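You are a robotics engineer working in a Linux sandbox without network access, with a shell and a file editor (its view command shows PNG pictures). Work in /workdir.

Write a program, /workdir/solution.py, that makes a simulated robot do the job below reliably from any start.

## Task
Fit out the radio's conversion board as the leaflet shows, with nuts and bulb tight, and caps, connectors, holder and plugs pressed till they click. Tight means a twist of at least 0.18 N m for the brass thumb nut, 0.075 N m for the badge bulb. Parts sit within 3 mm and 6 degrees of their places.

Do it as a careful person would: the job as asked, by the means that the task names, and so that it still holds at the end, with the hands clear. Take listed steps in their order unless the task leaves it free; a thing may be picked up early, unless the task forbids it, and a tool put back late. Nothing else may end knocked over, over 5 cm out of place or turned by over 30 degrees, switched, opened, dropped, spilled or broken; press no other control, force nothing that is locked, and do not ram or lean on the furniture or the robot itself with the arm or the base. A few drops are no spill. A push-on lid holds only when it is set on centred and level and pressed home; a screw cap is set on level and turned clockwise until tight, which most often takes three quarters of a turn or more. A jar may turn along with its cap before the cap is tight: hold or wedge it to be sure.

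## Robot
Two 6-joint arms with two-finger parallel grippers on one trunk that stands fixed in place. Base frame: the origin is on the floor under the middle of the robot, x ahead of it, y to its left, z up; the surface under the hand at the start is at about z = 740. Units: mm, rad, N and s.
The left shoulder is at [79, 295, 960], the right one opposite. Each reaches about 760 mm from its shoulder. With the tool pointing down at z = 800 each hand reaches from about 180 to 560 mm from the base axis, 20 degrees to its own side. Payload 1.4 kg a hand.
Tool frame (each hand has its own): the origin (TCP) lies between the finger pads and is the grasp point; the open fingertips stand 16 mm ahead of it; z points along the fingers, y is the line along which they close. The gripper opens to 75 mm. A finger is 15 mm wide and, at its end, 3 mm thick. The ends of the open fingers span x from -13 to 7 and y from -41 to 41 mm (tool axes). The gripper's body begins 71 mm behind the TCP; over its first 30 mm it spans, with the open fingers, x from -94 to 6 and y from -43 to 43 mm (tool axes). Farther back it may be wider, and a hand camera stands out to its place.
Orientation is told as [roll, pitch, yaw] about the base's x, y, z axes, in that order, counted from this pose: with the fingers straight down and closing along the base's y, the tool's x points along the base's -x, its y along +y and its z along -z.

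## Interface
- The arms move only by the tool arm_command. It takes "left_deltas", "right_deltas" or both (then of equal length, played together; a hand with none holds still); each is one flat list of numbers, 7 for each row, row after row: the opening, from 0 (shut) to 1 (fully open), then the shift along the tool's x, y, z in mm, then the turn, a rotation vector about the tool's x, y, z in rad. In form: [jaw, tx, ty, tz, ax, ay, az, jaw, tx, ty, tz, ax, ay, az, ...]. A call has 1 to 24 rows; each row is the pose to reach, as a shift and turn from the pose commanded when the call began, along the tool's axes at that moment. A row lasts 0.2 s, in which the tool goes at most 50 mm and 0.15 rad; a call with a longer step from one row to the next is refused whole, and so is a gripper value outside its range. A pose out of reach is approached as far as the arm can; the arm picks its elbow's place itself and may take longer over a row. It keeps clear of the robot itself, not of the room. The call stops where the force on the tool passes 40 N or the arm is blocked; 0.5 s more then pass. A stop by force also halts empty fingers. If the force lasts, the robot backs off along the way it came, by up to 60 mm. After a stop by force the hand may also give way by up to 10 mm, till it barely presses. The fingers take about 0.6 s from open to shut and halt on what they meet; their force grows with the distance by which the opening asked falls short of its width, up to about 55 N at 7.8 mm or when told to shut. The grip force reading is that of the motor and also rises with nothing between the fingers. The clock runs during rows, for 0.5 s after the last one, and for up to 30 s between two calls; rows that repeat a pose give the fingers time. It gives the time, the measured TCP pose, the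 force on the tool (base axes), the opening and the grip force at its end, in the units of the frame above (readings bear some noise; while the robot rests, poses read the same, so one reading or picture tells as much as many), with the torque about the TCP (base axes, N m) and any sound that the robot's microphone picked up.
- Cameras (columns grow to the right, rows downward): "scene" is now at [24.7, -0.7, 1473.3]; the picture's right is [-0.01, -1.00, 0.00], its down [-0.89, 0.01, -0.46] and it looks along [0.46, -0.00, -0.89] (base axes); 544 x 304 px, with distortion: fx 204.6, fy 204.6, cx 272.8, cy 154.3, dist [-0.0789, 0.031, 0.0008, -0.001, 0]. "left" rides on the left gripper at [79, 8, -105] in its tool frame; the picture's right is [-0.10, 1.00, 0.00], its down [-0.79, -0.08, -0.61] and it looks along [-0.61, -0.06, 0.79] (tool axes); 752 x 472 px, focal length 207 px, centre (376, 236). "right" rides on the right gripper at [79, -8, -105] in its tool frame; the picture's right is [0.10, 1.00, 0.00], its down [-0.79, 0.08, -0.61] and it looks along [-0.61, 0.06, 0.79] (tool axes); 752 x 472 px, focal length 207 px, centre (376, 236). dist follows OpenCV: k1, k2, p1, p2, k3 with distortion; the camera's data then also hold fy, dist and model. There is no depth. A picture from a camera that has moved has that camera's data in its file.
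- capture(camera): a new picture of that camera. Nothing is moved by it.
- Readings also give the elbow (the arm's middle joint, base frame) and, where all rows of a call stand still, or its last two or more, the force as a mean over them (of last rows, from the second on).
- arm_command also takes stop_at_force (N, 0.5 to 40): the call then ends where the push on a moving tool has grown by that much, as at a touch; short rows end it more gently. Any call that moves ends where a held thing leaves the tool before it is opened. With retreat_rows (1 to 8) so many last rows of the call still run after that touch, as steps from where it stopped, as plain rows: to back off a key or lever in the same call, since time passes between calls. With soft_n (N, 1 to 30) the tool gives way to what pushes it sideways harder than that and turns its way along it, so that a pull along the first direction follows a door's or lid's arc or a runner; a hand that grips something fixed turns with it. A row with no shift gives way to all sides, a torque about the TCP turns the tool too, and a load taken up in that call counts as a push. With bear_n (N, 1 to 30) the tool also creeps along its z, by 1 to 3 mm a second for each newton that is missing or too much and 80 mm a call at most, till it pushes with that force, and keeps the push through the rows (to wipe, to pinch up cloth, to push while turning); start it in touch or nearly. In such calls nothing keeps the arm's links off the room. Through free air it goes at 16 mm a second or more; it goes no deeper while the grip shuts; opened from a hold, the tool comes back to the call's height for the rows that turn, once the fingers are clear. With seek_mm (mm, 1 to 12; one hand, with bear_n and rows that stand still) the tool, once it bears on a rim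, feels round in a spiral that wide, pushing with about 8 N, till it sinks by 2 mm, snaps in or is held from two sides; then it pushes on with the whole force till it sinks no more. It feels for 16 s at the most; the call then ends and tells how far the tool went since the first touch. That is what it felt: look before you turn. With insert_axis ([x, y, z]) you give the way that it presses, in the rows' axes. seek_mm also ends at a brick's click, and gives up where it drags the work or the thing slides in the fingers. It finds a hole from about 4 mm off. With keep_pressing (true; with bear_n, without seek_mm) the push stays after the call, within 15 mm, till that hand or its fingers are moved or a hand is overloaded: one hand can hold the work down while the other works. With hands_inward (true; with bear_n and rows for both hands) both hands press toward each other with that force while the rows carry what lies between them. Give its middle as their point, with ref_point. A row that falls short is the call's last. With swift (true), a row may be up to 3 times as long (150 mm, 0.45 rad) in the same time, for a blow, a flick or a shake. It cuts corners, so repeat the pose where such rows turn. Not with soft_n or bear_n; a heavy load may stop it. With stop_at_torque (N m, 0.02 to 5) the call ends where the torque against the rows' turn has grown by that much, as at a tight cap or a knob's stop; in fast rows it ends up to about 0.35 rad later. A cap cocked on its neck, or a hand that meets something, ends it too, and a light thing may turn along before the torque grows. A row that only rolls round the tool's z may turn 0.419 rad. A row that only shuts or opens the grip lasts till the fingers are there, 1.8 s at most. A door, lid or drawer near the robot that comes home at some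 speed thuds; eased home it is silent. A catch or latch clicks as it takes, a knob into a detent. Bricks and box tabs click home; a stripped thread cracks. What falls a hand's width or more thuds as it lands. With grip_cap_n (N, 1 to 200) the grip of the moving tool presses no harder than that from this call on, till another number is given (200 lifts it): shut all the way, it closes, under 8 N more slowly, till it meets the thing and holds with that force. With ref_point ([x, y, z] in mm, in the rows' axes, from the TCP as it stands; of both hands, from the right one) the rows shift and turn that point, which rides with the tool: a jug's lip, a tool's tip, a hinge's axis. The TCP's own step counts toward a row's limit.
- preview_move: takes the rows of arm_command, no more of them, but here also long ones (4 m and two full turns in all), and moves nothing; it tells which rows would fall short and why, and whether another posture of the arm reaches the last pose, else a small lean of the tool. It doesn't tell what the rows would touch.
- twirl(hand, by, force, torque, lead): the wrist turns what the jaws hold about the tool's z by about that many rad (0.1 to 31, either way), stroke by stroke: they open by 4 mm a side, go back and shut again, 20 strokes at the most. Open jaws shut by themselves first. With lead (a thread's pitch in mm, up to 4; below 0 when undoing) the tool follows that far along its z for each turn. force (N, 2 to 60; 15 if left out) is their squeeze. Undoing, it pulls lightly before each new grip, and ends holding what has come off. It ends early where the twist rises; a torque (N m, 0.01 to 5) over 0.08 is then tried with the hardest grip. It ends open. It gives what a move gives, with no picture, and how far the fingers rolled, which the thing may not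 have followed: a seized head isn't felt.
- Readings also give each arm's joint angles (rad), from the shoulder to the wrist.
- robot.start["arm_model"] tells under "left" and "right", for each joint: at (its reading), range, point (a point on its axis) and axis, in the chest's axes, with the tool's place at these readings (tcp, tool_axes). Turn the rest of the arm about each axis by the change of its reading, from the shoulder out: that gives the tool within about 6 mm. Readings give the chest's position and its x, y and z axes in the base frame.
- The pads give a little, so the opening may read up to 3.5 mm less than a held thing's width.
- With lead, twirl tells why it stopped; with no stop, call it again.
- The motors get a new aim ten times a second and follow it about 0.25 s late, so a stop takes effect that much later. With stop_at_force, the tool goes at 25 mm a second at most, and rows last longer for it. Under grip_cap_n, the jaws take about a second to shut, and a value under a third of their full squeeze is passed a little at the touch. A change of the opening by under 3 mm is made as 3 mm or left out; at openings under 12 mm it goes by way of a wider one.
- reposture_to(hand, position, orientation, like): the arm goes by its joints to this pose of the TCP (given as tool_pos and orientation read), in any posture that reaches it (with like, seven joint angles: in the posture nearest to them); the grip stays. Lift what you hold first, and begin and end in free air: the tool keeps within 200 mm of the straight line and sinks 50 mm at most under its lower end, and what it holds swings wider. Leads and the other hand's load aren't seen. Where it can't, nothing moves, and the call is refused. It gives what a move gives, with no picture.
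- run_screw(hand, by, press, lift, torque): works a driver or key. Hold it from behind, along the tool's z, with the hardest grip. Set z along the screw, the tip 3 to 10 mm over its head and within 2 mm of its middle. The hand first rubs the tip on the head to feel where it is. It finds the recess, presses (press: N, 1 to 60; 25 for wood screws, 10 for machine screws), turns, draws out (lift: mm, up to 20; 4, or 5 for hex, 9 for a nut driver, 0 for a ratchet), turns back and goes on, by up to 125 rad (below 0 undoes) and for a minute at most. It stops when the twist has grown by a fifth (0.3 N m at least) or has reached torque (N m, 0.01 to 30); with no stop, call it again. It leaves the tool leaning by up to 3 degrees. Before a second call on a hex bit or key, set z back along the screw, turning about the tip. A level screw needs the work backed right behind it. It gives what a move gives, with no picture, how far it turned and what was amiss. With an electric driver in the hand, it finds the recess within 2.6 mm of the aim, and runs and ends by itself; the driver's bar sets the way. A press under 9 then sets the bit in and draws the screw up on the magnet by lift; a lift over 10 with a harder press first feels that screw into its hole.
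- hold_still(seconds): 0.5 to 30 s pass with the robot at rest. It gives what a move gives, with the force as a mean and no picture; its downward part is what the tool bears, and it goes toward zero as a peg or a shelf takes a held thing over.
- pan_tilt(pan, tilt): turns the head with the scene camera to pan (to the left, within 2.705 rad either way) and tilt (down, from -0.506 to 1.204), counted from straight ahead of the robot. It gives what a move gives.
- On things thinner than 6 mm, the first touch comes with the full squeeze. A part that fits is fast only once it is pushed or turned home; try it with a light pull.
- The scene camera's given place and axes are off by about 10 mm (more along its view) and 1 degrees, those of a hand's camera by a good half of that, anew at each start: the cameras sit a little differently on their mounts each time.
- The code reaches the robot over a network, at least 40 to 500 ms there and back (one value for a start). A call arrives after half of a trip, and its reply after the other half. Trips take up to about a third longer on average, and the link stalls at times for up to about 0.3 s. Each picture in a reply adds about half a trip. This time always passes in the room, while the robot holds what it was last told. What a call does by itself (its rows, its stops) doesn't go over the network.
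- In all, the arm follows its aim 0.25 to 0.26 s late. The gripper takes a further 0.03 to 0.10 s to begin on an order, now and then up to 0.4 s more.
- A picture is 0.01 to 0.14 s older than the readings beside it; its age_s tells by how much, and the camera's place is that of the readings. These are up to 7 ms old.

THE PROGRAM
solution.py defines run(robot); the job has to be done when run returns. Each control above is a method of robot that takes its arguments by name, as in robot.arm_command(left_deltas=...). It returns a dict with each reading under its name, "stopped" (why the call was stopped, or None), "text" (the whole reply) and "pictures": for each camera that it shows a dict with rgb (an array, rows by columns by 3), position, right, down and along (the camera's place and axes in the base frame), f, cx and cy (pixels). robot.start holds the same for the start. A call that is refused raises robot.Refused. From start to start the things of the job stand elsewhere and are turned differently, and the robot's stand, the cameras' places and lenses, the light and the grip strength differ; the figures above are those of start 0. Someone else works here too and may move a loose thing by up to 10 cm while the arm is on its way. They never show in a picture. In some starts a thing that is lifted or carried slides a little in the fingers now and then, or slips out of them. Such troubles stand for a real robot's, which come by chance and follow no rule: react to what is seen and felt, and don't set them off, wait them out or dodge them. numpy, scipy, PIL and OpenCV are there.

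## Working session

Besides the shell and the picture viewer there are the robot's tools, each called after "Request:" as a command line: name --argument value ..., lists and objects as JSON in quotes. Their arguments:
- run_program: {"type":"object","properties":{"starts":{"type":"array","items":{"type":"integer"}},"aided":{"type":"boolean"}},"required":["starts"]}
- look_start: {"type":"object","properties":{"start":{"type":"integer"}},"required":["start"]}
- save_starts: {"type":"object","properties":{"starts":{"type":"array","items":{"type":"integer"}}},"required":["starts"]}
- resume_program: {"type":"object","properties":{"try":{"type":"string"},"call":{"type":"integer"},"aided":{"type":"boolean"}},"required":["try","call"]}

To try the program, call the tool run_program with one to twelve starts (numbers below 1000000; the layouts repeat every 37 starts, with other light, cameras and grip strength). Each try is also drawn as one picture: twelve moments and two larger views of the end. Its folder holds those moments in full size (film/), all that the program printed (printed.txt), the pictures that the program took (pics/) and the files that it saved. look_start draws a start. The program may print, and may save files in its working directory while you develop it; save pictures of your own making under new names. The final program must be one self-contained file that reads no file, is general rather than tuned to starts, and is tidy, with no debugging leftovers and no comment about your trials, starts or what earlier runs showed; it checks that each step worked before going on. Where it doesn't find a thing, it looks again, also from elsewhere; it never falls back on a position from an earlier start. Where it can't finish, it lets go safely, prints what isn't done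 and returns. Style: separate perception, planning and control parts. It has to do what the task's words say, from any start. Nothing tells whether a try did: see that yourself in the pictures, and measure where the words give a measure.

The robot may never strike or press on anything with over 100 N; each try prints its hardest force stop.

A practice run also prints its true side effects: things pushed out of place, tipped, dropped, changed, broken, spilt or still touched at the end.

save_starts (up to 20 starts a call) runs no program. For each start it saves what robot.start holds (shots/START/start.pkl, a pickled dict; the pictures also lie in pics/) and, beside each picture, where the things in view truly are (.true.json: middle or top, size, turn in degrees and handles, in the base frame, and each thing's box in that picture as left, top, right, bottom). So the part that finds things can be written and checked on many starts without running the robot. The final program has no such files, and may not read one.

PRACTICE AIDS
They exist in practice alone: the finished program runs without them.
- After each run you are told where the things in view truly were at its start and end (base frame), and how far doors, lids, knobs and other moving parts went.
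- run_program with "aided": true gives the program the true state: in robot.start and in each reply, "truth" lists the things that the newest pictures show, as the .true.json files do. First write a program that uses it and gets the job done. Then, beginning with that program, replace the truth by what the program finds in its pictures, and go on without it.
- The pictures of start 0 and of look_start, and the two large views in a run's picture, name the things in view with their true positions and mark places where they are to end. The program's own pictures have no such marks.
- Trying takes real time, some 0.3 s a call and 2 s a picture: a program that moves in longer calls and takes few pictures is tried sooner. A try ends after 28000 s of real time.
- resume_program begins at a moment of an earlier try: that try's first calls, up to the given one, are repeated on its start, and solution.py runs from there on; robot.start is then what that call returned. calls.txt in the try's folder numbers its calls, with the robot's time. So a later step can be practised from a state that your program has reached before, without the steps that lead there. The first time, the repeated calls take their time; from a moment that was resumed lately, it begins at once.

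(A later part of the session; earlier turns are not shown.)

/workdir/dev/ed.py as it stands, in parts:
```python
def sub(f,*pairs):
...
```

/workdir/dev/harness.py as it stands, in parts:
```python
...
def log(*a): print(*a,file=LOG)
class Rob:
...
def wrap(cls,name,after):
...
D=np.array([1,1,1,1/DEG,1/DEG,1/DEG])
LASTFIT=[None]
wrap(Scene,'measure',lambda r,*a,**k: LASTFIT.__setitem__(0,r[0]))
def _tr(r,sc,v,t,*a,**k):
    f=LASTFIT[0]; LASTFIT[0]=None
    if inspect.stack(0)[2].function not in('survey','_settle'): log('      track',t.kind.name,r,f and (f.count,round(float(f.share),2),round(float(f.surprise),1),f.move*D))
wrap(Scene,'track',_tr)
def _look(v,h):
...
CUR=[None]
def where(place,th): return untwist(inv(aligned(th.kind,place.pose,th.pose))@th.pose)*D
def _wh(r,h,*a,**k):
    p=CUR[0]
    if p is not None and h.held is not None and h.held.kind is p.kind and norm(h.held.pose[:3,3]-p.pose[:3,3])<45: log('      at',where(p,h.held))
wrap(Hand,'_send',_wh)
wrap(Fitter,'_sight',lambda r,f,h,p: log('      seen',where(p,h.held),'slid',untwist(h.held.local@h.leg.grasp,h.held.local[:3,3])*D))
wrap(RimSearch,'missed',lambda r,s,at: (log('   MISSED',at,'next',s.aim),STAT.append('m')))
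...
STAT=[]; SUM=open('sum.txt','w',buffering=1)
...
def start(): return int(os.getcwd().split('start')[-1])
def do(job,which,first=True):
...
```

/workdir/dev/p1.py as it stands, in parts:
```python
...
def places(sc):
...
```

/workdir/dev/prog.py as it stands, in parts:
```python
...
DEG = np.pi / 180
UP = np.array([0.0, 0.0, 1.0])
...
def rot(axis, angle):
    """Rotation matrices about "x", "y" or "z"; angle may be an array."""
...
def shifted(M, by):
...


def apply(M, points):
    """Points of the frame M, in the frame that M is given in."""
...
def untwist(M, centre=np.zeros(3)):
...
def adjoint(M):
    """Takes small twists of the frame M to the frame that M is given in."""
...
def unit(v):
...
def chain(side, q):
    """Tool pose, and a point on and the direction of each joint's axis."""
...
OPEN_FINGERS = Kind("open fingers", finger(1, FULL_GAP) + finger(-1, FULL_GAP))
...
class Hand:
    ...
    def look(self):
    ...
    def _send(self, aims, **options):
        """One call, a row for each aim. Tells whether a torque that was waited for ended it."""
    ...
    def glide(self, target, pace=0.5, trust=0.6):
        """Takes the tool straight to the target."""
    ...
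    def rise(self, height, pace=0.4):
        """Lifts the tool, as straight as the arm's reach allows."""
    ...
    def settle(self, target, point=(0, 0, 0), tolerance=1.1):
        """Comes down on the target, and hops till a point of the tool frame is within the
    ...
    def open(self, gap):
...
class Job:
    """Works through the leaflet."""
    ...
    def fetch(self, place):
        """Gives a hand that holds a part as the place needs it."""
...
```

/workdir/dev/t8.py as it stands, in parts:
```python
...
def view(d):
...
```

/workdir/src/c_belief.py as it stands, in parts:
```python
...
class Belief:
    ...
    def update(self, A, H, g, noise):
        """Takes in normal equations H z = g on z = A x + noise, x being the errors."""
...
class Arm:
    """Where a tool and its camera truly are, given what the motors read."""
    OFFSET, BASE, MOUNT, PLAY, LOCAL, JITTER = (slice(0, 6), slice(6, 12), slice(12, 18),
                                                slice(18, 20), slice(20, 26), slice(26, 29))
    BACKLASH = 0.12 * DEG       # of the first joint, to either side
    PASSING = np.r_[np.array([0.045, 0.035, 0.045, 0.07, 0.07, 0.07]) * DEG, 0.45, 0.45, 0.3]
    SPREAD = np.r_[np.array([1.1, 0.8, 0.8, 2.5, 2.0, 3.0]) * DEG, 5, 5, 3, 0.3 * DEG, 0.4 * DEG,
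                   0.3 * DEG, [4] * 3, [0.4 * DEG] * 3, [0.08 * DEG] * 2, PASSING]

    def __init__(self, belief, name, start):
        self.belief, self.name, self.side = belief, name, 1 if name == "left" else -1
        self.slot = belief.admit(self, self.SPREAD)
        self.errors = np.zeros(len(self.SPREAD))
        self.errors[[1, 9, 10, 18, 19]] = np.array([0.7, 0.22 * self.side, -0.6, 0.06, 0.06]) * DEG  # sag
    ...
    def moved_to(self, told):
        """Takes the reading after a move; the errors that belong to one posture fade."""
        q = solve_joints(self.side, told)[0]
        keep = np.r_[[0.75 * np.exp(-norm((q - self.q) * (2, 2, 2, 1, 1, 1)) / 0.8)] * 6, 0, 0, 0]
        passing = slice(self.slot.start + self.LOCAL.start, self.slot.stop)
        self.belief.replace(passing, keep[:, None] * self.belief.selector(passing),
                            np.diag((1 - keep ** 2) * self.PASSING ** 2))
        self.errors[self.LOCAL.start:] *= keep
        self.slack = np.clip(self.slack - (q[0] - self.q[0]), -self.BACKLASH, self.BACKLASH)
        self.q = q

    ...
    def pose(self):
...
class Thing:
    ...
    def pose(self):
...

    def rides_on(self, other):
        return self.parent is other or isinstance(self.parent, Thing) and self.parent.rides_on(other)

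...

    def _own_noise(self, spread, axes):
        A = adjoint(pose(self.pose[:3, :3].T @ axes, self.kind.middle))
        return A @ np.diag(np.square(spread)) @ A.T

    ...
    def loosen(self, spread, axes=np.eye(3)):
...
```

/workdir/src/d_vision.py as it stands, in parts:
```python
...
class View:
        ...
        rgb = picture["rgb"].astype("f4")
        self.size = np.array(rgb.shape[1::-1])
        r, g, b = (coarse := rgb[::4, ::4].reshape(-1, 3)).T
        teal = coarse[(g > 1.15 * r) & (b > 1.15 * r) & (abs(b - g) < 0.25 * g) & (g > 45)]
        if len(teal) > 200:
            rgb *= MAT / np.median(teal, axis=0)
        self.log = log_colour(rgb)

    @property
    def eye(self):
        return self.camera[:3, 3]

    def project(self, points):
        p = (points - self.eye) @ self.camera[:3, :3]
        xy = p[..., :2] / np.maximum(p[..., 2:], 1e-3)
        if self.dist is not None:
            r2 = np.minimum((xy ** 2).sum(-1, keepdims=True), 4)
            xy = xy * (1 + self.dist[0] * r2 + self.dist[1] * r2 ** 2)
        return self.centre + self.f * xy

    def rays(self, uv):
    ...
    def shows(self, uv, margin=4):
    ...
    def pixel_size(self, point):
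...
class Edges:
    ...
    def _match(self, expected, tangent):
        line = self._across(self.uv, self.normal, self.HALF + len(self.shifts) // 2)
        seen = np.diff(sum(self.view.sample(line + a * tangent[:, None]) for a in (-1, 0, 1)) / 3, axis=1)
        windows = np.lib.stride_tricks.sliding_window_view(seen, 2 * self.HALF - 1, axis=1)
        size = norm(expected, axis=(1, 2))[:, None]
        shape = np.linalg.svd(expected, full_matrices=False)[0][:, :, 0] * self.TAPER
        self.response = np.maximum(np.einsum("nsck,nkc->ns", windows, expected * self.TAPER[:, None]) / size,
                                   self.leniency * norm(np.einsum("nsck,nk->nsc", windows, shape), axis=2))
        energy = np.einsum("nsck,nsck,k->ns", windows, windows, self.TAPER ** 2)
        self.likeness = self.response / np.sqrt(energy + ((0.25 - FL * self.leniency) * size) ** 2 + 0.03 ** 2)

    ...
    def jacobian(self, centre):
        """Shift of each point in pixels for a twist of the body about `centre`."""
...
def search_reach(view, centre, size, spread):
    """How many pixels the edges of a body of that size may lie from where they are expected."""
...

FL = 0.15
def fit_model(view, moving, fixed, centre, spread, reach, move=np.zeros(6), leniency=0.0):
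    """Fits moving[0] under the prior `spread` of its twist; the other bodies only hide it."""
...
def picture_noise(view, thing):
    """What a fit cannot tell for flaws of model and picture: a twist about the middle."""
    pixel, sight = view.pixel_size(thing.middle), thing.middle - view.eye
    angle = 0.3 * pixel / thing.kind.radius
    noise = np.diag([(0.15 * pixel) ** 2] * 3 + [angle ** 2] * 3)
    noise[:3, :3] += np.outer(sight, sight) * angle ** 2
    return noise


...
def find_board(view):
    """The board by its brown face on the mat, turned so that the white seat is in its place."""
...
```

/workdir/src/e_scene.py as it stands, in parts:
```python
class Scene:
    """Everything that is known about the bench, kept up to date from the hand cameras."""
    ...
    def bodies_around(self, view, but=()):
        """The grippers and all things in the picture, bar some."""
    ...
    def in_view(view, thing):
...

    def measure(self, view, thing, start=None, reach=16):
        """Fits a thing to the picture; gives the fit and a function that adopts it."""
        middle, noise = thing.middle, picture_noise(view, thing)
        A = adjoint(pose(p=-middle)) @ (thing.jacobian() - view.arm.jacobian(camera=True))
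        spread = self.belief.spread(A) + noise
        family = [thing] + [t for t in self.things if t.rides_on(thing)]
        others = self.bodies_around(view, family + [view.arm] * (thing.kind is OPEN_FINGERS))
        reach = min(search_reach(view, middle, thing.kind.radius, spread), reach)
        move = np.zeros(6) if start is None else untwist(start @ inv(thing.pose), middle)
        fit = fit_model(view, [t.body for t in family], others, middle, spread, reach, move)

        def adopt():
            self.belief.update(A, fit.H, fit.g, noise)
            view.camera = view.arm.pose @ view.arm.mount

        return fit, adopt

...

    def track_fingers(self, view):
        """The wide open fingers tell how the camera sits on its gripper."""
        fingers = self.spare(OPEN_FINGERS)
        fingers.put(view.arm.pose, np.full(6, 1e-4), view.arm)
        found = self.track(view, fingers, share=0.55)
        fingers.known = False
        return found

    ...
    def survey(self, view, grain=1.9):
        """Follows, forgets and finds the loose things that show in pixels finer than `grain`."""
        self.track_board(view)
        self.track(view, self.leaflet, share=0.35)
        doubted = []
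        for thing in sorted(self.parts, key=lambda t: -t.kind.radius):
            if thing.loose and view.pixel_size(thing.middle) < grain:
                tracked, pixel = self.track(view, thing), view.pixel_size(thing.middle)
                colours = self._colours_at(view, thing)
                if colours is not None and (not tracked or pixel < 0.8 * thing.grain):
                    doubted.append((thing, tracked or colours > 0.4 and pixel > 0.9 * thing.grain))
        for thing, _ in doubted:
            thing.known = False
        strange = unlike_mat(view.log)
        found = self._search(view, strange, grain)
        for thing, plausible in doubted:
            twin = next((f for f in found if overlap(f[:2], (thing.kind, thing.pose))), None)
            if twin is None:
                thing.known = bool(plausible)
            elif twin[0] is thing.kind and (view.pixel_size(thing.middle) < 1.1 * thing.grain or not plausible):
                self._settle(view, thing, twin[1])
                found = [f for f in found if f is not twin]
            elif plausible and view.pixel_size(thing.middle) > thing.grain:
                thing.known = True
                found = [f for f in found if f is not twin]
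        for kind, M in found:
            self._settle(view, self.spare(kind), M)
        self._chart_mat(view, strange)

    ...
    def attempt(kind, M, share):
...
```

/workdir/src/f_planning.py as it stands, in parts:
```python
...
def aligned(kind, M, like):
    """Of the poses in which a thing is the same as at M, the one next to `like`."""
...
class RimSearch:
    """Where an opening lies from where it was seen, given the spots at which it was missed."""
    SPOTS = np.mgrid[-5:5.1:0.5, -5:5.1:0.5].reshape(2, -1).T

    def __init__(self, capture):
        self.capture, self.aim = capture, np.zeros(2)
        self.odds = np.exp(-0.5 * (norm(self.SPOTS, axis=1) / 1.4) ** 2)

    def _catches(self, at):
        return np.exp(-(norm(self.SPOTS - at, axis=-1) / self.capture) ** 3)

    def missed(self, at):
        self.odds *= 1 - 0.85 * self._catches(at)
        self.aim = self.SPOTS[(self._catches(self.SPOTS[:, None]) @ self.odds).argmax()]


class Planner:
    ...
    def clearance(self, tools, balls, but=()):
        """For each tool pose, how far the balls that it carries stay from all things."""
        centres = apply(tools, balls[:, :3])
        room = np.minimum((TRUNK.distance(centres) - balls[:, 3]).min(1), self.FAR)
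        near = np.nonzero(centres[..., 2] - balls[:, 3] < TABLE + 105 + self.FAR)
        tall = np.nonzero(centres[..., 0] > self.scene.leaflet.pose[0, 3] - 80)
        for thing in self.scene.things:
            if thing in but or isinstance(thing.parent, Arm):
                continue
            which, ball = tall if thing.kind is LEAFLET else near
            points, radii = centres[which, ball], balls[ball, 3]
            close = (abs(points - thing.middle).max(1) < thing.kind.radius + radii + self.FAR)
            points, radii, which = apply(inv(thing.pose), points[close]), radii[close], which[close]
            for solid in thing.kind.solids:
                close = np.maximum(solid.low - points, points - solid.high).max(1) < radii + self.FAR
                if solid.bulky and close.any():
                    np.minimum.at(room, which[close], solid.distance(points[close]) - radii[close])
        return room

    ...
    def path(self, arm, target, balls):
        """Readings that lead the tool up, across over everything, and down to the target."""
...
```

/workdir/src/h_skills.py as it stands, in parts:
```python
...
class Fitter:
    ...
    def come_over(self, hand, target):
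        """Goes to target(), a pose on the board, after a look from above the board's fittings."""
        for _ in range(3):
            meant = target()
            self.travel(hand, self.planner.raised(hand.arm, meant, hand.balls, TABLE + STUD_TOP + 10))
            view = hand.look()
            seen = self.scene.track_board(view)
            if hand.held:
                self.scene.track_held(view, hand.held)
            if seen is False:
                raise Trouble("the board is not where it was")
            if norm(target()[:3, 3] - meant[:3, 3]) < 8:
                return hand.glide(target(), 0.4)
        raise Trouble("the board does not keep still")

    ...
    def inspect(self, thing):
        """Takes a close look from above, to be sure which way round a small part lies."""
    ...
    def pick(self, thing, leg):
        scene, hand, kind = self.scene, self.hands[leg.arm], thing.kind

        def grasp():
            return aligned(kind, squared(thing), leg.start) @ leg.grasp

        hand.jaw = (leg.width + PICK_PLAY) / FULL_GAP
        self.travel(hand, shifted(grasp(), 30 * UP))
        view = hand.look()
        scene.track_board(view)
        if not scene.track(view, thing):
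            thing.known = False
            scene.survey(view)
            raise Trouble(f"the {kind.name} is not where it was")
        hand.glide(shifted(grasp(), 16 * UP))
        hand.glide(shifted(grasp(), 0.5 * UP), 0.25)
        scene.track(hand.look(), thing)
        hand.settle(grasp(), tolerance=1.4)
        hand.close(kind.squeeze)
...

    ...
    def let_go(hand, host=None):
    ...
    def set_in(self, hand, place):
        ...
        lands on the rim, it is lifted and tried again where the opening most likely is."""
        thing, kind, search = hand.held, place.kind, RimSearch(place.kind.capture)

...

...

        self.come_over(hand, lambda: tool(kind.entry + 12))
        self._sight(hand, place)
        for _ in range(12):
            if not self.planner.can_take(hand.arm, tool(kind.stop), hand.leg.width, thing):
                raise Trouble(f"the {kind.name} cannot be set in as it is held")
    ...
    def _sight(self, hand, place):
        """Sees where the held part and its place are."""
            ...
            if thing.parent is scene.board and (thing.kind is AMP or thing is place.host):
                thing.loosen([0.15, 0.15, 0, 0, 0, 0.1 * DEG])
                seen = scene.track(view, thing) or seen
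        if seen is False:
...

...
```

View /workdir/v/a.png

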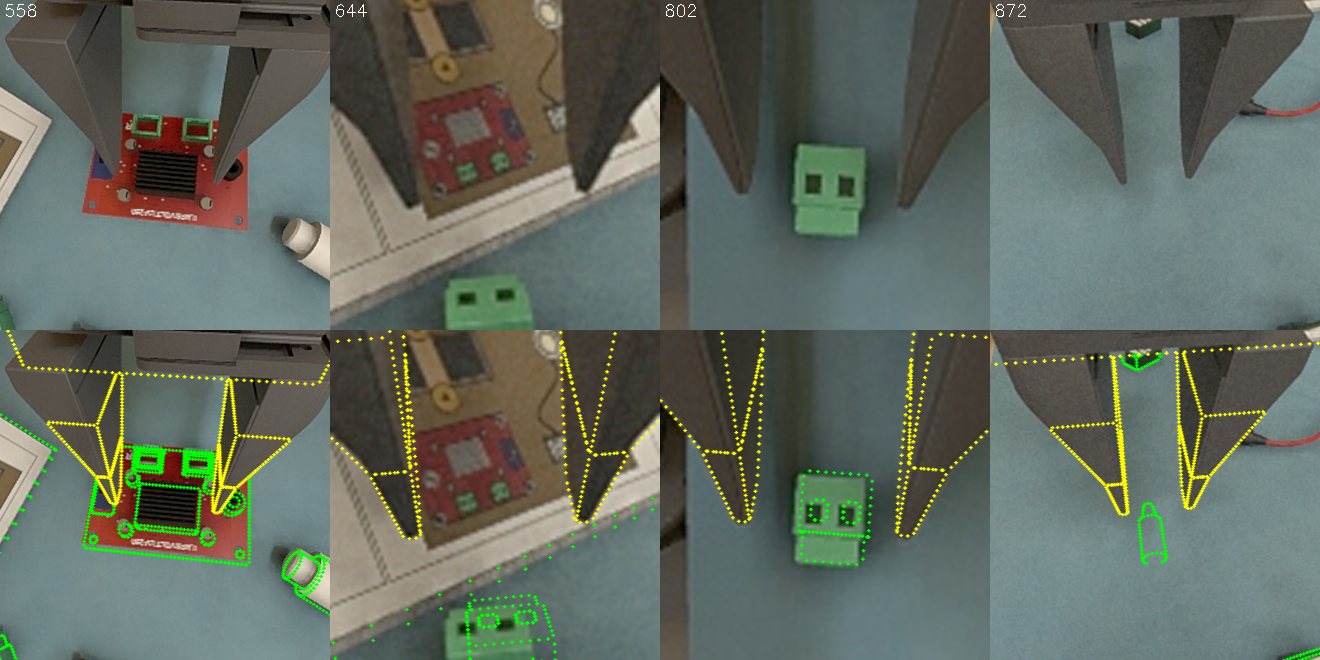

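```bash
cd /workdir; python3 - <<'E'
import sys; sys.path.insert(0,'dev')
from ed import sub
sub('src/d_vision.py',('FL = 0.15\n',''),('(0.25 - FL * self.leniency)','(0.25 - 0.15 * self.leniency)'),
('''    noise[:3, :3] += np.outer(sight, sight) * angle ** 2
''','''    noise[:3, :3] += np.outer(sight, sight) * (angle * (5 if thing.held else 1)) ** 2
'''))
sub('src/c_belief.py',
('np.array([0.045, 0.035, 0.045, 0.07, 0.07, 0.07]) * DEG','np.array([0.1, 0.08, 0.1, 0.15, 0.15, 0.15]) * DEG'),
('[0.75 * np.exp(','[0.97 * np.exp('),
('''    def rides_on(self, other):''','''    @property
    def held(self):
        return isinstance(self.parent, Arm)

    def rides_on(self, other):'''),
('''    def _own_noise(self''','''    def doubt(self, against, point):
        """The covariance of a point that rides on the thing, as seen from another thing."""
        return self.belief.spread((adjoint(pose(p=-point)) @ (self.jacobian() - against.jacobian()))[:3])

    def _own_noise(self'''))
s=open('src/e_scene.py').read()
a=s.index('    def measure(self'); b=s.index('    def track_fingers')
s=s[:a]+'''    def measure(self, view, thing, slack=np.zeros(6), axes=np.eye(3), start=None, reach=16):
        """Fits a thing that may have moved by `slack` to the picture. Gives the fit and a
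        function that adopts it, or None where too little of the thing shows."""
        if not self.in_view(view, thing):
            return None, None
        middle, noise, both = thing.middle, picture_noise(view, thing), np.kron(np.eye(2), axes)
        A = adjoint(pose(p=-middle)) @ (thing.jacobian() - view.arm.jacobian(camera=True))
        spread = self.belief.spread(A) + noise + both @ np.diag(np.square(slack)) @ both.T
        family = [thing] + [t for t in self.things if t.rides_on(thing)]
        others = self.bodies_around(view, family + [view.arm] * (thing.kind is OPEN_FINGERS))
        reach = min(search_reach(view, middle, thing.kind.radius, spread), reach)
        move = np.zeros(6) if start is None else untwist(start @ inv(thing.pose), middle)
        fit = fit_model(view, [t.body for t in family], others, middle, spread, reach, move, 0.8)

        def adopt():
            thing.loosen(slack, axes)
            self.belief.update(A, fit.H, fit.g, noise)
            view.camera = view.arm.pose @ view.arm.mount
            return True

        return (fit, adopt) if fit and fit.count >= min(0.5 * thing.kind.radius + 6, 100) else (None, None)

    def track(self, view, thing, slack=0.0, share=0.5, surprise=50, **search):
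        """True if the thing is about where it was believed, False if not, None if unseen."""
        turn = min(slack / thing.kind.radius, 15 * DEG)
        fit, adopt = self.measure(view, thing, [slack, slack, 0, 0, 0, turn], **search)
        return fit and fit.share > share and fit.surprise < surprise and adopt()

    def track_board(self, view):
        """Follows the board, and searches the whole picture where it is not found."""
        found = self.track(view, self.board, 0.15, 0.45, 20)
        if found is not False or self.track(view, self.board, 2.5, 0.48):
            return found is not None or None
        M = find_board(view)[1]
        if M[:3, 0] @ self.board.pose[:3, 0] < 0:
            M = M @ pose(rot("z", np.pi))
        return bool(self.track(view, self.board, 40, 0.6, start=M))

    def track_around(self, view, but):
        """Gets the camera's bearings from the board and the other things near by."""
        self.track_board(view)
        for thing in self.parts:
            if thing.loose and thing is not but and view.pixel_size(thing.middle) < 0.06 * thing.kind.radius + 0.4:
                self.track(view, thing, 0.3, 0.6, 16)

    def track_held(self, view, thing):
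        """Follows a part in the fingers, between which it may have slid down and turned."""
        kept, keep = self.measure(view, thing)
        if kept and kept.share > 0.7 and kept.surprise < 8:
            return keep()
        closing = view.arm.pose[:3, 1]
        level = unit(np.cross(closing, UP))
        slid, follow = self.measure(view, thing, [1.2, 0.05, 4.5, 0.1 * DEG, 5 * DEG, 0.1 * DEG],
                                    np.c_[level, closing, np.cross(level, closing)])
        if slid and slid.share > 0.55 and slid.surprise < 12 and (
                not kept or slid.count > 0.7 * kept.count and slid.share > kept.share + 0.2 * (kept.surprise < 8)):
            return follow()
        return kept and kept.share > 0.45 and kept.surprise < 16 and keep()

'''+s[b:]
open('src/e_scene.py','w').write(s)
sub('src/e_scene.py',('self.track(view, self.leaflet, share=0.35)','self.track(view, self.leaflet, share=0.4)'),
('tracked, pixel = self.track(view, thing), view','tracked, pixel = self.track(view, thing, 0.5), view'))
sub('src/f_planning.py',('isinstance(thing.parent, Arm)','thing.held'),
('''    SPOTS = np.mgrid[-5:5.1:0.5, -5:5.1:0.5].reshape(2, -1).T

    def __init__(self, capture):
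        self.capture, self.aim = capture, np.zeros(2)
        self.odds = np.exp(-0.5 * (norm(self.SPOTS, axis=1) / 1.4) ** 2)
''','''    SPOTS = np.mgrid[-6:6.1:0.5, -6:6.1:0.5].reshape(2, -1).T

    def __init__(self, capture, doubt):
        self.capture, self.aim = capture, np.zeros(2)
        self.odds = (1 + (self.SPOTS @ inv(1.5 * doubt + 0.8 * np.eye(2)) * self.SPOTS).sum(1) / 6) ** -4
'''))
sub('src/h_skills.py',
('''        view = hand.look()
        scene.track_board(view)
        if not scene.track(view, thing):
            thing.known = False
            scene.survey(view)
            raise''','''        view = hand.look()
        scene.track_around(view, thing)
        if not (scene.track(view, thing, 0.5, 0.6, 12) or scene.track(view, thing, 3)):
            thing.known = False
            scene.survey(view)
            raise'''),
('''        scene.track(hand.look(), thing)
        hand.settle(grasp()''','''        view = hand.look()
        scene.track_around(view, thing)
        scene.track(view, thing, 0.2)
        hand.settle(grasp()'''),
('thing, kind, search = hand.held, place.kind, RimSearch(place.kind.capture)','thing, kind, search = hand.held, place.kind, RimSearch(place.kind.capture, np.eye(2))'),
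('''        self._sight(hand, place)
        for _ in range(12):''','''        self._sight(hand, place)
        search = RimSearch(kind.capture, thing.doubt(place.host, thing.pose[:3, 3])[:2, :2])
        for _ in range(12):'''),
('''                thing.loosen([0.15, 0.15, 0, 0, 0, 0.1 * DEG])
                seen = scene.track(view, thing) or seen''','''                seen = scene.track(view, thing, 0.15, 0.45, 16) or scene.track(view, thing, 1) or seen'''))
sub('dev/harness.py',('''LASTFIT=[None]
wrap(Scene,'measure',lambda r,*a,**k: LASTFIT.__setitem__(0,r[0]))
def _tr(r,sc,v,t,*a,**k):
    f=LASTFIT[0]; LASTFIT[0]=None
    if inspect.stack(0)[2].function not in('survey','_settle'): log('      track',t.kind.name,r,f and (f.count,round(float(f.share),2),round(float(f.surprise),1),f.move*D))
wrap(Scene,'track',_tr)''','''_ms=Scene.measure
def measure(sc,v,t,*a,**k):
    f,ad=_ms(sc,v,t,*a,**k); fs=[fr.function for fr in inspect.stack(0)[1:4]]
    if not f or 'survey' in fs[:2] or '_settle' in fs or fs[1]=='track_around': return f,ad
    log('      fit',t.kind.name,f.count,f'{f.share:.2f} {f.surprise:.0f}',(f.move*D).round(1))
    def adopt():
        if fs[0]=='track_held' and a: log('      SLID'); STAT.append('~')
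        return ad()
    return f,adopt
Scene.measure=measure'''),
("wrap(Fitter,'_sight',lambda r,f,h,p: log('      seen',where(p,h.held),'slid',untwist(h.held.local@h.leg.grasp,h.held.local[:3,3])*D))",
 "wrap(Fitter,'_sight',lambda r,f,h,p: log('      seen',where(p,h.held).round(1),'slid',(untwist(h.held.local@h.leg.grasp,h.held.local[:3,3])*D)[[0,2,4]].round(1),'sd',np.sqrt(np.linalg.eigvalsh(h.held.doubt(p.host,h.held.pose[:3,3])[:2,:2])).round(1)))"),
("log('      at',where(p,h.held))","log('      at',where(p,h.held).round(1))"))
E
./build.sh
cat > solution.py <<'E'
import sys; sys.path.insert(0,'/workdir/dev')
from harness import *
def ramp(hand,place,forces,look=True):
    th=hand.held; sc=hand.scene; q=hand.arm.q; clicks=hand.clicks
    tool,points,axes=chain(hand.arm.side,q); give=(np.cross(apply(tool,th.local[:3,3])-points,-UP)*axes).sum(1)/hand.STIFFNESS
    for F in forces:
        hand._send([chain(hand.arm.side,q+f*give)[0] for f in (F-2,F,F,F)])
        v=hand.look(); cov=sc.belief.cov.copy(); sc.belief.cov[hand.arm.slot,hand.arm.slot][26:29,26:29]+=np.eye(3)*9; sc.belief.cov[hand.arm.slot,hand.arm.slot][20:26,20:26]+=np.eye(6)*(.4*DEG)**2
        sc.track_board(v); sc.track_held(v,th); log('   F',F,'true',where(place,th).round(1))
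        if hand.clicks>clicks: break
    hand._send([chain(hand.arm.side,q+f*give)[0] for f in np.arange(F-4,-1,-4)])
    return hand.clicks>clicks
def run(robot):
    k=start()//37; job=Job(Rob(robot)); f=job.fitter; sc=job.scene
    if k==3:
        do(job,(0,1,2,3,4,5,11)); place=job.places[15]
    else:
        job.attempt(f.find_board); job.attempt(f.explore); place=job.places[18]
    CUR[0]=place; H=[]
    def get(place): H.append(job.fetch(place))
    job.attempt(get,place); hand=H[0]; th=hand.held; kind=th.kind
    for off in [[(0,0),(1,1)],[(2,0),(1,0),(0,0)],[(0,2.5),(0,1.5),(0,0)],[(0,0),(1.5,0),(-1.5,0),(0,1.5),(0,-1.5)]][k]:
        tool=lambda h: shifted(aligned(kind,place.pose,hand.leg.end),np.r_[off,h])@inv(th.local)
        f.come_over(hand,lambda: tool(kind.entry+12)); f._sight(hand,place)
        hand.glide(tool(kind.entry+3),.15); f._sight(hand,place); hand.settle(tool(kind.entry+3),th.local[:3,3],.7); f._sight(hand,place)
        hand.glide(tool(kind.entry-.5),.1,0)
        if ramp(hand,place,np.arange(4,33,4)): f._sight(hand,place); f.let_go(hand); return
        hand.rise(10)
E
```

```text
(no output)
```

Request:
run_program --starts '[0,37,74,111]'

```text
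start 0: the program ran to its end; ended at 112 s after 68 calls; force stops 0; side effects: none; picture: runs/024_start0/film.png
truly, at the start (base frame, mm): conversion board middle [476.0, 76.0, 778.0], turned -93.0 degrees; red amplifier module middle [549.0, -167.0, 751.0], turned 16.0 degrees; white spacer middle [516.0, -88.0, 747.0], turned 147.0 degrees; white spacer middle [610.0, 142.0, 747.0], turned 158.0 degrees; white spacer middle [439.0, -207.0, 747.0], turned -79.0 degrees; black power supply middle [541.0, 311.0, 756.0], turned 31.0 degrees; wooden clamp bar middle [300.0, 186.0, 746.0], turned -160.0 degrees; black post cap middle [442.0, -302.0, 746.0], turned -131.0 degrees; black post cap middle [299.0, -71.0, 746.0], turned 76.0 degrees; black post cap middle [486.0, -254.0, 746.0], turned -111.0 degrees; black post cap middle [341.0, -92.0, 746.0], turned -155.0 degrees; green terminal block middle [288.0, -139.0, 746.0], turned 174.0 degrees; green terminal block middle [610.0, -39.0, 746.0], turned -128.0 degrees; brass thumb nut middle [308.0, 108.0, 747.0], turned 12.0 degrees; brass thumb nut middle [414.0, 281.0, 747.0], turned -105.0 degrees; green lever connector middle [386.0, 399.0, 747.0], turned 0.0 degrees
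truly, at the end (base frame, mm): conversion board middle [475.0, 75.0, 778.0], turned -93.0 degrees; red amplifier module middle [549.0, -167.0, 751.0], turned 16.0 degrees; white spacer middle [516.0, -88.0, 747.0], turned 147.0 degrees; white spacer middle [610.0, 142.0, 747.0], turned 158.0 degrees; white spacer middle [439.0, -207.0, 747.0], turned -79.0 degrees; black power supply middle [541.0, 311.0, 756.0], turned 31.0 degrees; wooden clamp bar middle [300.0, 186.0, 746.0], turned -160.0 degrees; black post cap middle [299.0, -71.0, 746.0], turned 76.0 degrees; black post cap middle [341.0, -92.0, 746.0], turned -155.0 degrees; green terminal block middle [288.0, -139.0, 746.0], turned 174.0 degrees; brass thumb nut middle [308.0, 108.0, 747.0], turned 12.0 degrees; brass thumb nut middle [414.0, 281.0, 747.0], turned -105.0 degrees; green lever connector middle [386.0, 399.0, 747.0], turned 0.0 degrees; green lever connector middle [653.0, 399.0, 747.0], turned 119.0 degrees; badge lamp holder middle [519.0, -13.0, 779.0], turned -78.0 degrees; badge bulb middle [384.0, 338.0, 750.0], turned 40.0 degrees

start 37: the program ran to its end; ended at 100 s after 65 calls; force stops 0; side effects: none; picture: runs/024_start37/film.png
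truly, at the start (base frame, mm): conversion board middle [476.0, 76.0, 778.0], turned -93.0 degrees; red amplifier module middle [549.0, -168.0, 751.0], turned 16.0 degrees; white spacer middle [516.0, -88.0, 747.0], turned 147.0 degrees; white spacer middle [591.0, -93.0, 747.0], turned -108.0 degrees; white spacer middle [610.0, 142.0, 747.0], turned 158.0 degrees; white spacer middle [439.0, -207.0, 747.0], turned -79.0 degrees; black power supply middle [542.0, 311.0, 756.0], turned 31.0 degrees; wooden clamp bar middle [300.0, 186.0, 746.0], turned -160.0 degrees; black post cap middle [442.0, -302.0, 746.0], turned -131.0 degrees; black post cap middle [299.0, -71.0, 746.0], turned 76.0 degrees; black post cap middle [486.0, -254.0, 746.0], turned -111.0 degrees; black post cap middle [341.0, -93.0, 746.0], turned -155.0 degrees; green terminal block middle [288.0, -139.0, 746.0], turned 174.0 degrees; green terminal block middle [610.0, -39.0, 746.0], turned -128.0 degrees; brass thumb nut middle [308.0, 108.0, 747.0], turned 12.0 degrees; brass thumb nut middle [414.0, 280.0, 747.0], turned -105.0 degrees
truly, at the end (base frame, mm): conversion board middle [476.0, 75.0, 778.0], turned -93.0 degrees; red amplifier module middle [549.0, -168.0, 751.0], turned 16.0 degrees; white spacer middle [516.0, -88.0, 747.0], turned 147.0 degrees; white spacer middle [610.0, 142.0, 747.0], turned 158.0 degrees; white spacer middle [439.0, -207.0, 747.0], turned -79.0 degrees; black power supply middle [542.0, 311.0, 756.0], turned 31.0 degrees; wooden clamp bar middle [300.0, 186.0, 746.0], turned -160.0 degrees; black post cap middle [299.0, -71.0, 746.0], turned 76.0 degrees; black post cap middle [341.0, -93.0, 746.0], turned -155.0 degrees; green terminal block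 middle [288.0, -139.0, 746.0], turned 174.0 degrees; green terminal block middle [610.0, -39.0, 746.0], turned -128.0 degrees; brass thumb nut middle [308.0, 108.0, 747.0], turned 12.0 degrees; brass thumb nut middle [414.0, 280.0, 747.0], turned -105.0 degrees; green lever connector middle [386.0, 399.0, 747.0], turned 0.0 degrees; green lever connector middle [653.0, 399.0, 747.0], turned 119.0 degrees; badge lamp holder middle [522.0, -13.0, 779.0], turned -78.0 degrees

start 74: the program ran to its end; ended at 167 s after 97 calls; force stops 0; side effects: none; picture: runs/024_start74/film.png
truly, at the start (base frame, mm): conversion board middle [476.0, 76.0, 778.0], turned -93.0 degrees; red amplifier module middle [549.0, -168.0, 751.0], turned 16.0 degrees; white spacer middle [516.0, -88.0, 747.0], turned 147.0 degrees; white spacer middle [591.0, -93.0, 747.0], turned -108.0 degrees; white spacer middle [610.0, 142.0, 747.0], turned 158.0 degrees; white spacer middle [439.0, -207.0, 747.0], turned -79.0 degrees; black power supply middle [542.0, 311.0, 756.0], turned 31.0 degrees; wooden clamp bar middle [300.0, 186.0, 746.0], turned -160.0 degrees; black post cap middle [442.0, -302.0, 746.0], turned -131.0 degrees; black post cap middle [299.0, -71.0, 746.0], turned 76.0 degrees; black post cap middle [486.0, -254.0, 746.0], turned -111.0 degrees; black post cap middle [341.0, -93.0, 746.0], turned -155.0 degrees; green terminal block middle [288.0, -139.0, 746.0], turned 174.0 degrees; green terminal block middle [610.0, -39.0, 746.0], turned -128.0 degrees; brass thumb nut middle [308.0, 108.0, 747.0], turned 12.0 degrees; brass thumb nut middle [414.0, 280.0, 747.0], turned -105.0 degrees
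truly, at the end (base frame, mm): conversion board middle [475.0, 75.0, 778.0], turned -93.0 degrees; red amplifier module middle [549.0, -168.0, 751.0], turned 16.0 degrees; white spacer middle [610.0, 142.0, 747.0], turned 158.0 degrees; white spacer middle [439.0, -207.0, 747.0], turned -79.0 degrees; black power supply middle [542.0, 311.0, 756.0], turned 31.0 degrees; wooden clamp bar middle [300.0, 186.0, 746.0], turned -160.0 degrees; black post cap middle [299.0, -71.0, 746.0], turned 76.0 degrees; black post cap middle [341.0, -93.0, 746.0], turned -155.0 degrees; green terminal block middle [288.0, -139.0, 746.0], turned 174.0 degrees; brass thumb nut middle [308.0, 108.0, 747.0], turned 12.0 degrees; brass thumb nut middle [414.0, 280.0, 747.0], turned -105.0 degrees; green lever connector middle [386.0, 399.0, 747.0], turned 0.0 degrees; green lever connector middle [653.0, 399.0, 747.0], turned 119.0 degrees; badge lamp holder middle [521.0, -13.0, 779.0], turned -77.0 degrees; badge bulb middle [384.0, 338.0, 750.0], turned 40.0 degrees; supply plug middle [465.0, 440.0, 746.0], turned -98.0 degrees

start 111: the program ran to its end; ended at 463 s after 267 calls; force stops 0; side effects: cb cord is still touched; picture: runs/024_start111/film.png
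truly, at the start (base frame, mm): conversion board middle [476.0, 76.0, 778.0], turned -93.0 degrees; red amplifier module middle [549.0, -168.0, 751.0], turned 16.0 degrees; white spacer middle [516.0, -88.0, 747.0], turned 147.0 degrees; white spacer middle [610.0, 142.0, 747.0], turned 158.0 degrees; white spacer middle [439.0, -207.0, 747.0], turned -79.0 degrees; black power supply middle [542.0, 311.0, 756.0], turned 31.0 degrees; wooden clamp bar middle [300.0, 186.0, 746.0], turned -160.0 degrees; black post cap middle [442.0, -302.0, 746.0], turned -131.0 degrees; black post cap middle [299.0, -71.0, 746.0], turned 76.0 degrees; black post cap middle [486.0, -254.0, 746.0], turned -111.0 degrees; black post cap middle [341.0, -93.0, 746.0], turned -155.0 degrees; green terminal block middle [288.0, -139.0, 746.0], turned 174.0 degrees; green terminal block middle [610.0, -39.0, 746.0], turned -128.0 degrees; brass thumb nut middle [308.0, 108.0, 747.0], turned 12.0 degrees; brass thumb nut middle [414.0, 280.0, 747.0], turned -105.0 degrees; green lever connector middle [386.0, 399.0, 747.0], turned 0.0 degrees
truly, at the end (base frame, mm): conversion board middle [476.0, 76.0, 778.0], turned -93.0 degrees; red amplifier module middle [435.0, 140.0, 781.0], turned -93.0 degrees; black power supply middle [531.0, 136.0, 771.0], turned -92.0 degrees; wooden clamp bar middle [300.0, 186.0, 746.0], turned -160.0 degrees; black post cap middle [442.0, -302.0, 746.0], turned -131.0 degrees; black post cap middle [299.0, -71.0, 746.0], turned 76.0 degrees; black post cap middle [486.0, -254.0, 746.0], turned -111.0 degrees; black post cap middle [469.0, 187.0, 778.0], turned 42.0 degrees; green terminal block middle [288.0, -139.0, 746.0], turned 174.0 degrees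; green terminal block middle [610.0, -39.0, 746.0], turned -128.0 degrees; brass thumb nut middle [308.0, 108.0, 747.0], turned 12.0 degrees; brass thumb nut middle [414.0, 280.0, 747.0], turned -105.0 degrees; green lever connector middle [386.0, 399.0, 747.0], turned 0.0 degrees; green lever connector middle [653.0, 399.0, 747.0], turned 119.0 degrees; badge lamp holder middle [443.0, -150.0, 753.0], turned -11.0 degrees; badge bulb middle [384.0, 338.0, 750.0], turned 40.0 degrees
```

```bash
cd /workdir; for r in 0 37 74; do echo == $r; awk '/^[0-9]+ /{n=$1} n>=44' runs/024_start$r/log.txt | grep -E "^   F|seen|ramp" | grep -v capture | sed -E 's/ +/ /g; s/.* F (\[[^]]*\]).* gap [0-9. ]*(.*)/\1 \2/' | tr '\n' ' ' | sed 's/seen/\nseen/g' | cut -c1-700; echo; done; cat runs/024_start111/sum.txt;  awk '/^[0-9]+ /{n=$1} n>=235' runs/024_start111/log.txt | grep -E "^   F|seen|ramp|LEG" | grep -v capture | sed -E 's/ +/ /g; s/.* F (\[[^]]*\]).* gap [0-9. ]*(.*)/\1 \2/' | tr '\n' ' ' | sed 's/seen/\nseen/g' | cut -c1-700
```

```text
== 0
 
seen [-0.7 0.4 15.7 0.1 -0.1 -0. ] slid [0.9 0.6 0.5] sd [0.2 0.3]  
seen [-1.3 -0.1 14. -0. -0. 0. ] slid [0.9 0.6 0.4] sd [0.2 0.3] [-2.08 -0.12 2.05]   F 4 true [-1.5 0.1 10.4 -0.3 0.2 0. ] [3.86 0.33 4.73]   F 8 true [-0.6 0.1 9.5 -0.3 0. 0. ] [2.45 1.53 6.46]   F 12 true [ 0.2 -0. 6.8 -0.5 0.7 -0. ] [3.88 1.58 9.94]   F 16 true [ 0.1 0. 5.5 -0.7 0.7 -0. ] [ 3.62 1.72 10.92]   F 20 true [ 0.1 -0. 5. -0.8 1. 0. ] [ 5.11 2.31 14.1 ]   F 24 true [ 0. -0. 4.4 -1.2 1.1 0. ] [-2.42 2.83 17.01] heard: snap  F 28 true [-0.1 -0. 1.2 -0.8 1.8 0. ] [-2.4 0.7 -3.4]   
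seen [ 1.4 -0.8 9.9 -1. 0.5 0. ] slid [0.8 0.6 0.4] sd [1.3 2. ] 

== 37
 
seen [ 0.5 -0.8 13.9 0. 0.1 -0. ] slid [1.2 0.2 0.3] sd [0.2 0.3]  
seen [ 0.4 -1.5 12.9 0. 0.1 -0. ] slid [1.1 0.2 0.3] sd [0.2 0.3] [-8. -0.87 4.21]   F 4 true [-0.1 -1.4 9.9 0.3 0.1 -0. ] [3.09 0.58 4.68]   F 8 true [ 0.1 -0.1 7.1 0.5 -0. -0. ] [1.68 0.6 7.2 ]   F 12 true [ 0.1 -0.1 6.1 0.5 0.3 -0. ] [1.3 1.07 9.65]   F 16 true [ 0.1 -0.1 5.9 0.3 0.5 -0. ] [ 2.35 1.47 13.11]   F 20 true [ 0.1 -0.1 4.9 0.1 0.6 0. ] [-2.47 0.93 16.64]   F 24 true [ 0.1 -0.1 4.5 0.3 0.6 0. ] [ 3.94 2.2 16.84] heard: snap  F 28 true [ 0. -0.1 0.9 0.1 1. 0. ] [ 6.5 2.8 -6.3]   
seen [ 1. -2.2 9.2 -0.3 0.1 0. ] slid [1.1 0.3 0.3] sd [1.3 1.9] 

== 74
 
seen [ 2.3 1.9 13.2 0.4 0.4 0. ] slid [1.3 0.3 0.4] sd [0.2 0.3]  
seen [ 3.2 1.6 13.9 0. -0.5 -0. ] slid [1.2 0.3 0.4] sd [0.2 0.3] [-3.63 -0.65 4.31]   F 4 true [ 3.8 0.6 12.6 0.2 -0.8 -0. ] [-2.99 -0.2 5.94]   F 8 true [ 3.8 0.7 12.6 0.3 -1.1 0. ] [-4.75 -0.78 11.07]   F 12 true [ 3.7 0.6 12.5 0.7 -1.1 -0. ] [-2.78 -0.74 12.58]   F 16 true [ 3.7 0.7 12.5 0.8 -1.3 0. ] [ 3.79 -0.94 16.79]   F 20 true [ 3.6 0.7 12.4 0.5 -1.4 0. ] [ 1.1 -0.03 18.17]   F 24 true [ 3.6 0.7 12.4 0.9 -1.4 -0. ] [-0.94 0.21 21.29]   F 28 true [ 3.5 0.7 12.4 0.9 -1.5 -0. ] [ 3.62 0.34 24.62]   F 32 true [ 3.4 0.7 12.3 0.7 -1.5 -0. ] [ 6.1 0.1 -1.1]   
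seen [ 0.7 3.6 25. 0.2 0. 0. ] slid [1.1 0.4 0.4] sd [1.2 1.4]  
seen [ 0.4 2.2 11.2 0.4 0.5 -0. ] slid [1. 0.4 0.4] sd [0.2 0.3]  
seen [ 1.2 1. 12.5 0.4 0.1 -0. ] slid [1. 0.4 0.4] sd [0.2 0.3] [ 5.03 -0.67 3.93]   F 4 true [ 1.1 1.7 11.3 0. -1.6 0. ] [-5.09 -1.96 7.1 ]   F 8 true [ 1. 1.5 11.1 0.4 -1.1 0. ] [-2.61 -1.25 10.59]   F 12 true [ 0.9 1.5 11. 0.6 -1.2 0. ] [-3.97 0.06 11.56]   F 16 true [-0.3 0.3 6. 0.4 -0.1 0. ] [ 0.98 0.51 13.66]   F 20 true [-0.3 0.3 4.2 0.1 -0.1 0. ] [ 3.25 0.82 14.4 ] heard: snap  F 24 true [-0.4 0.3 1.7 0.1 0.6 0. ] [-4.7 -0.9 -2.5]   
seen [ 1. -0.8 9.1 -0.1 -0.1 0. ] slid [1.1 0.4 0.6] sd [1.3 1.9] 

find_board 0
explore 4
fit 0 spacer 30
fit 1 spacer 54
fit 2 spacer 78
fit 3 spacer 103
fit 4 amplifier 126
fit 5 cap 148 l
fit 11 power supply 196
cpu 58
get 15 plug 217 [219: the plug is not where it was] s
 
seen [ 0.6 0.9 22.9 0.5 1.1 0. ] slid [-1. -0.4 -1.4] sd [0.2 0.4]  
seen [ 2. 0.9 12.4 -0.1 0.3 0. ] slid [-1. -0.6 -1.7] sd [0.2 0.4]  
seen [ 0.4 1.3 11.7 -0.3 0.3 0. ] slid [-1. -0.7 -1.8] sd [0.2 0.4] [-3.26 -1.38 4.44]   F 4 true [ 1.9 1.2 8.7 0.1 -0.5 0. ] [2.43 0.47 4.01]   F 8 true [ 1.7 0.5 8.1 0.1 -0.2 0. ] [2.68 0.1 5.94]   F 12 true [ 1.3 0.3 6.5 0.5 0.3 -0. ] [ 0.29 -0.16 10.78]   F 16 true [ 1.3 0.4 5.2 0.4 0.6 -0. ] [ 0.22 -1.38 12.88]   F 20 true [ 1.2 0.3 4.7 0.2 0.7 -0. ] [-0.82 -2.18 14.37]   F 24 true [1.2 0.2 3.4 0.4 0.9 0. ] [ 1.9 -1.36 17.36]   F 28 true [1. 0.3 1.8 0.4 1.3 0. ] [ 1.52 -2.06 20.09] heard: snap  F 32 true [0.7 0.3 0.9 0.4 1.4 0. ] [ 3.9 -0.1 -3. ]   
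seen [0.7 0.3 1.7 0.4 0.2 0. ] slid [-1.2 -0.9 -2.3] sd [0.2 0.4] 
```

```bash
cd /workdir; ls runs/024_start111/film; python3 -c "
import cv2,glob
f=sorted(glob.glob('runs/024_start111/film/*'))
print([ (x.split('/')[-1],cv2.imread(x).shape) for x in f[-3:]])
im=cv2.imread('runs/024_start111/film.png'); print(im.shape)
h=im.shape[0]; cv2.imwrite('v/a.png',im[int(h*.55):])"
```

```text
00_0s.png
01_20s.png
02_46s.png
03_72s.png
04_96s.png
05_120s.png
06_152s.png
07_204s.png
08_257s.png
09_312s.png
10_391s.png
11_463s.png
[('09_312s.png', (400, 640, 3)), ('10_391s.png', (400, 640, 3)), ('11_463s.png', (400, 640, 3))]
(1000, 1280, 3)
```

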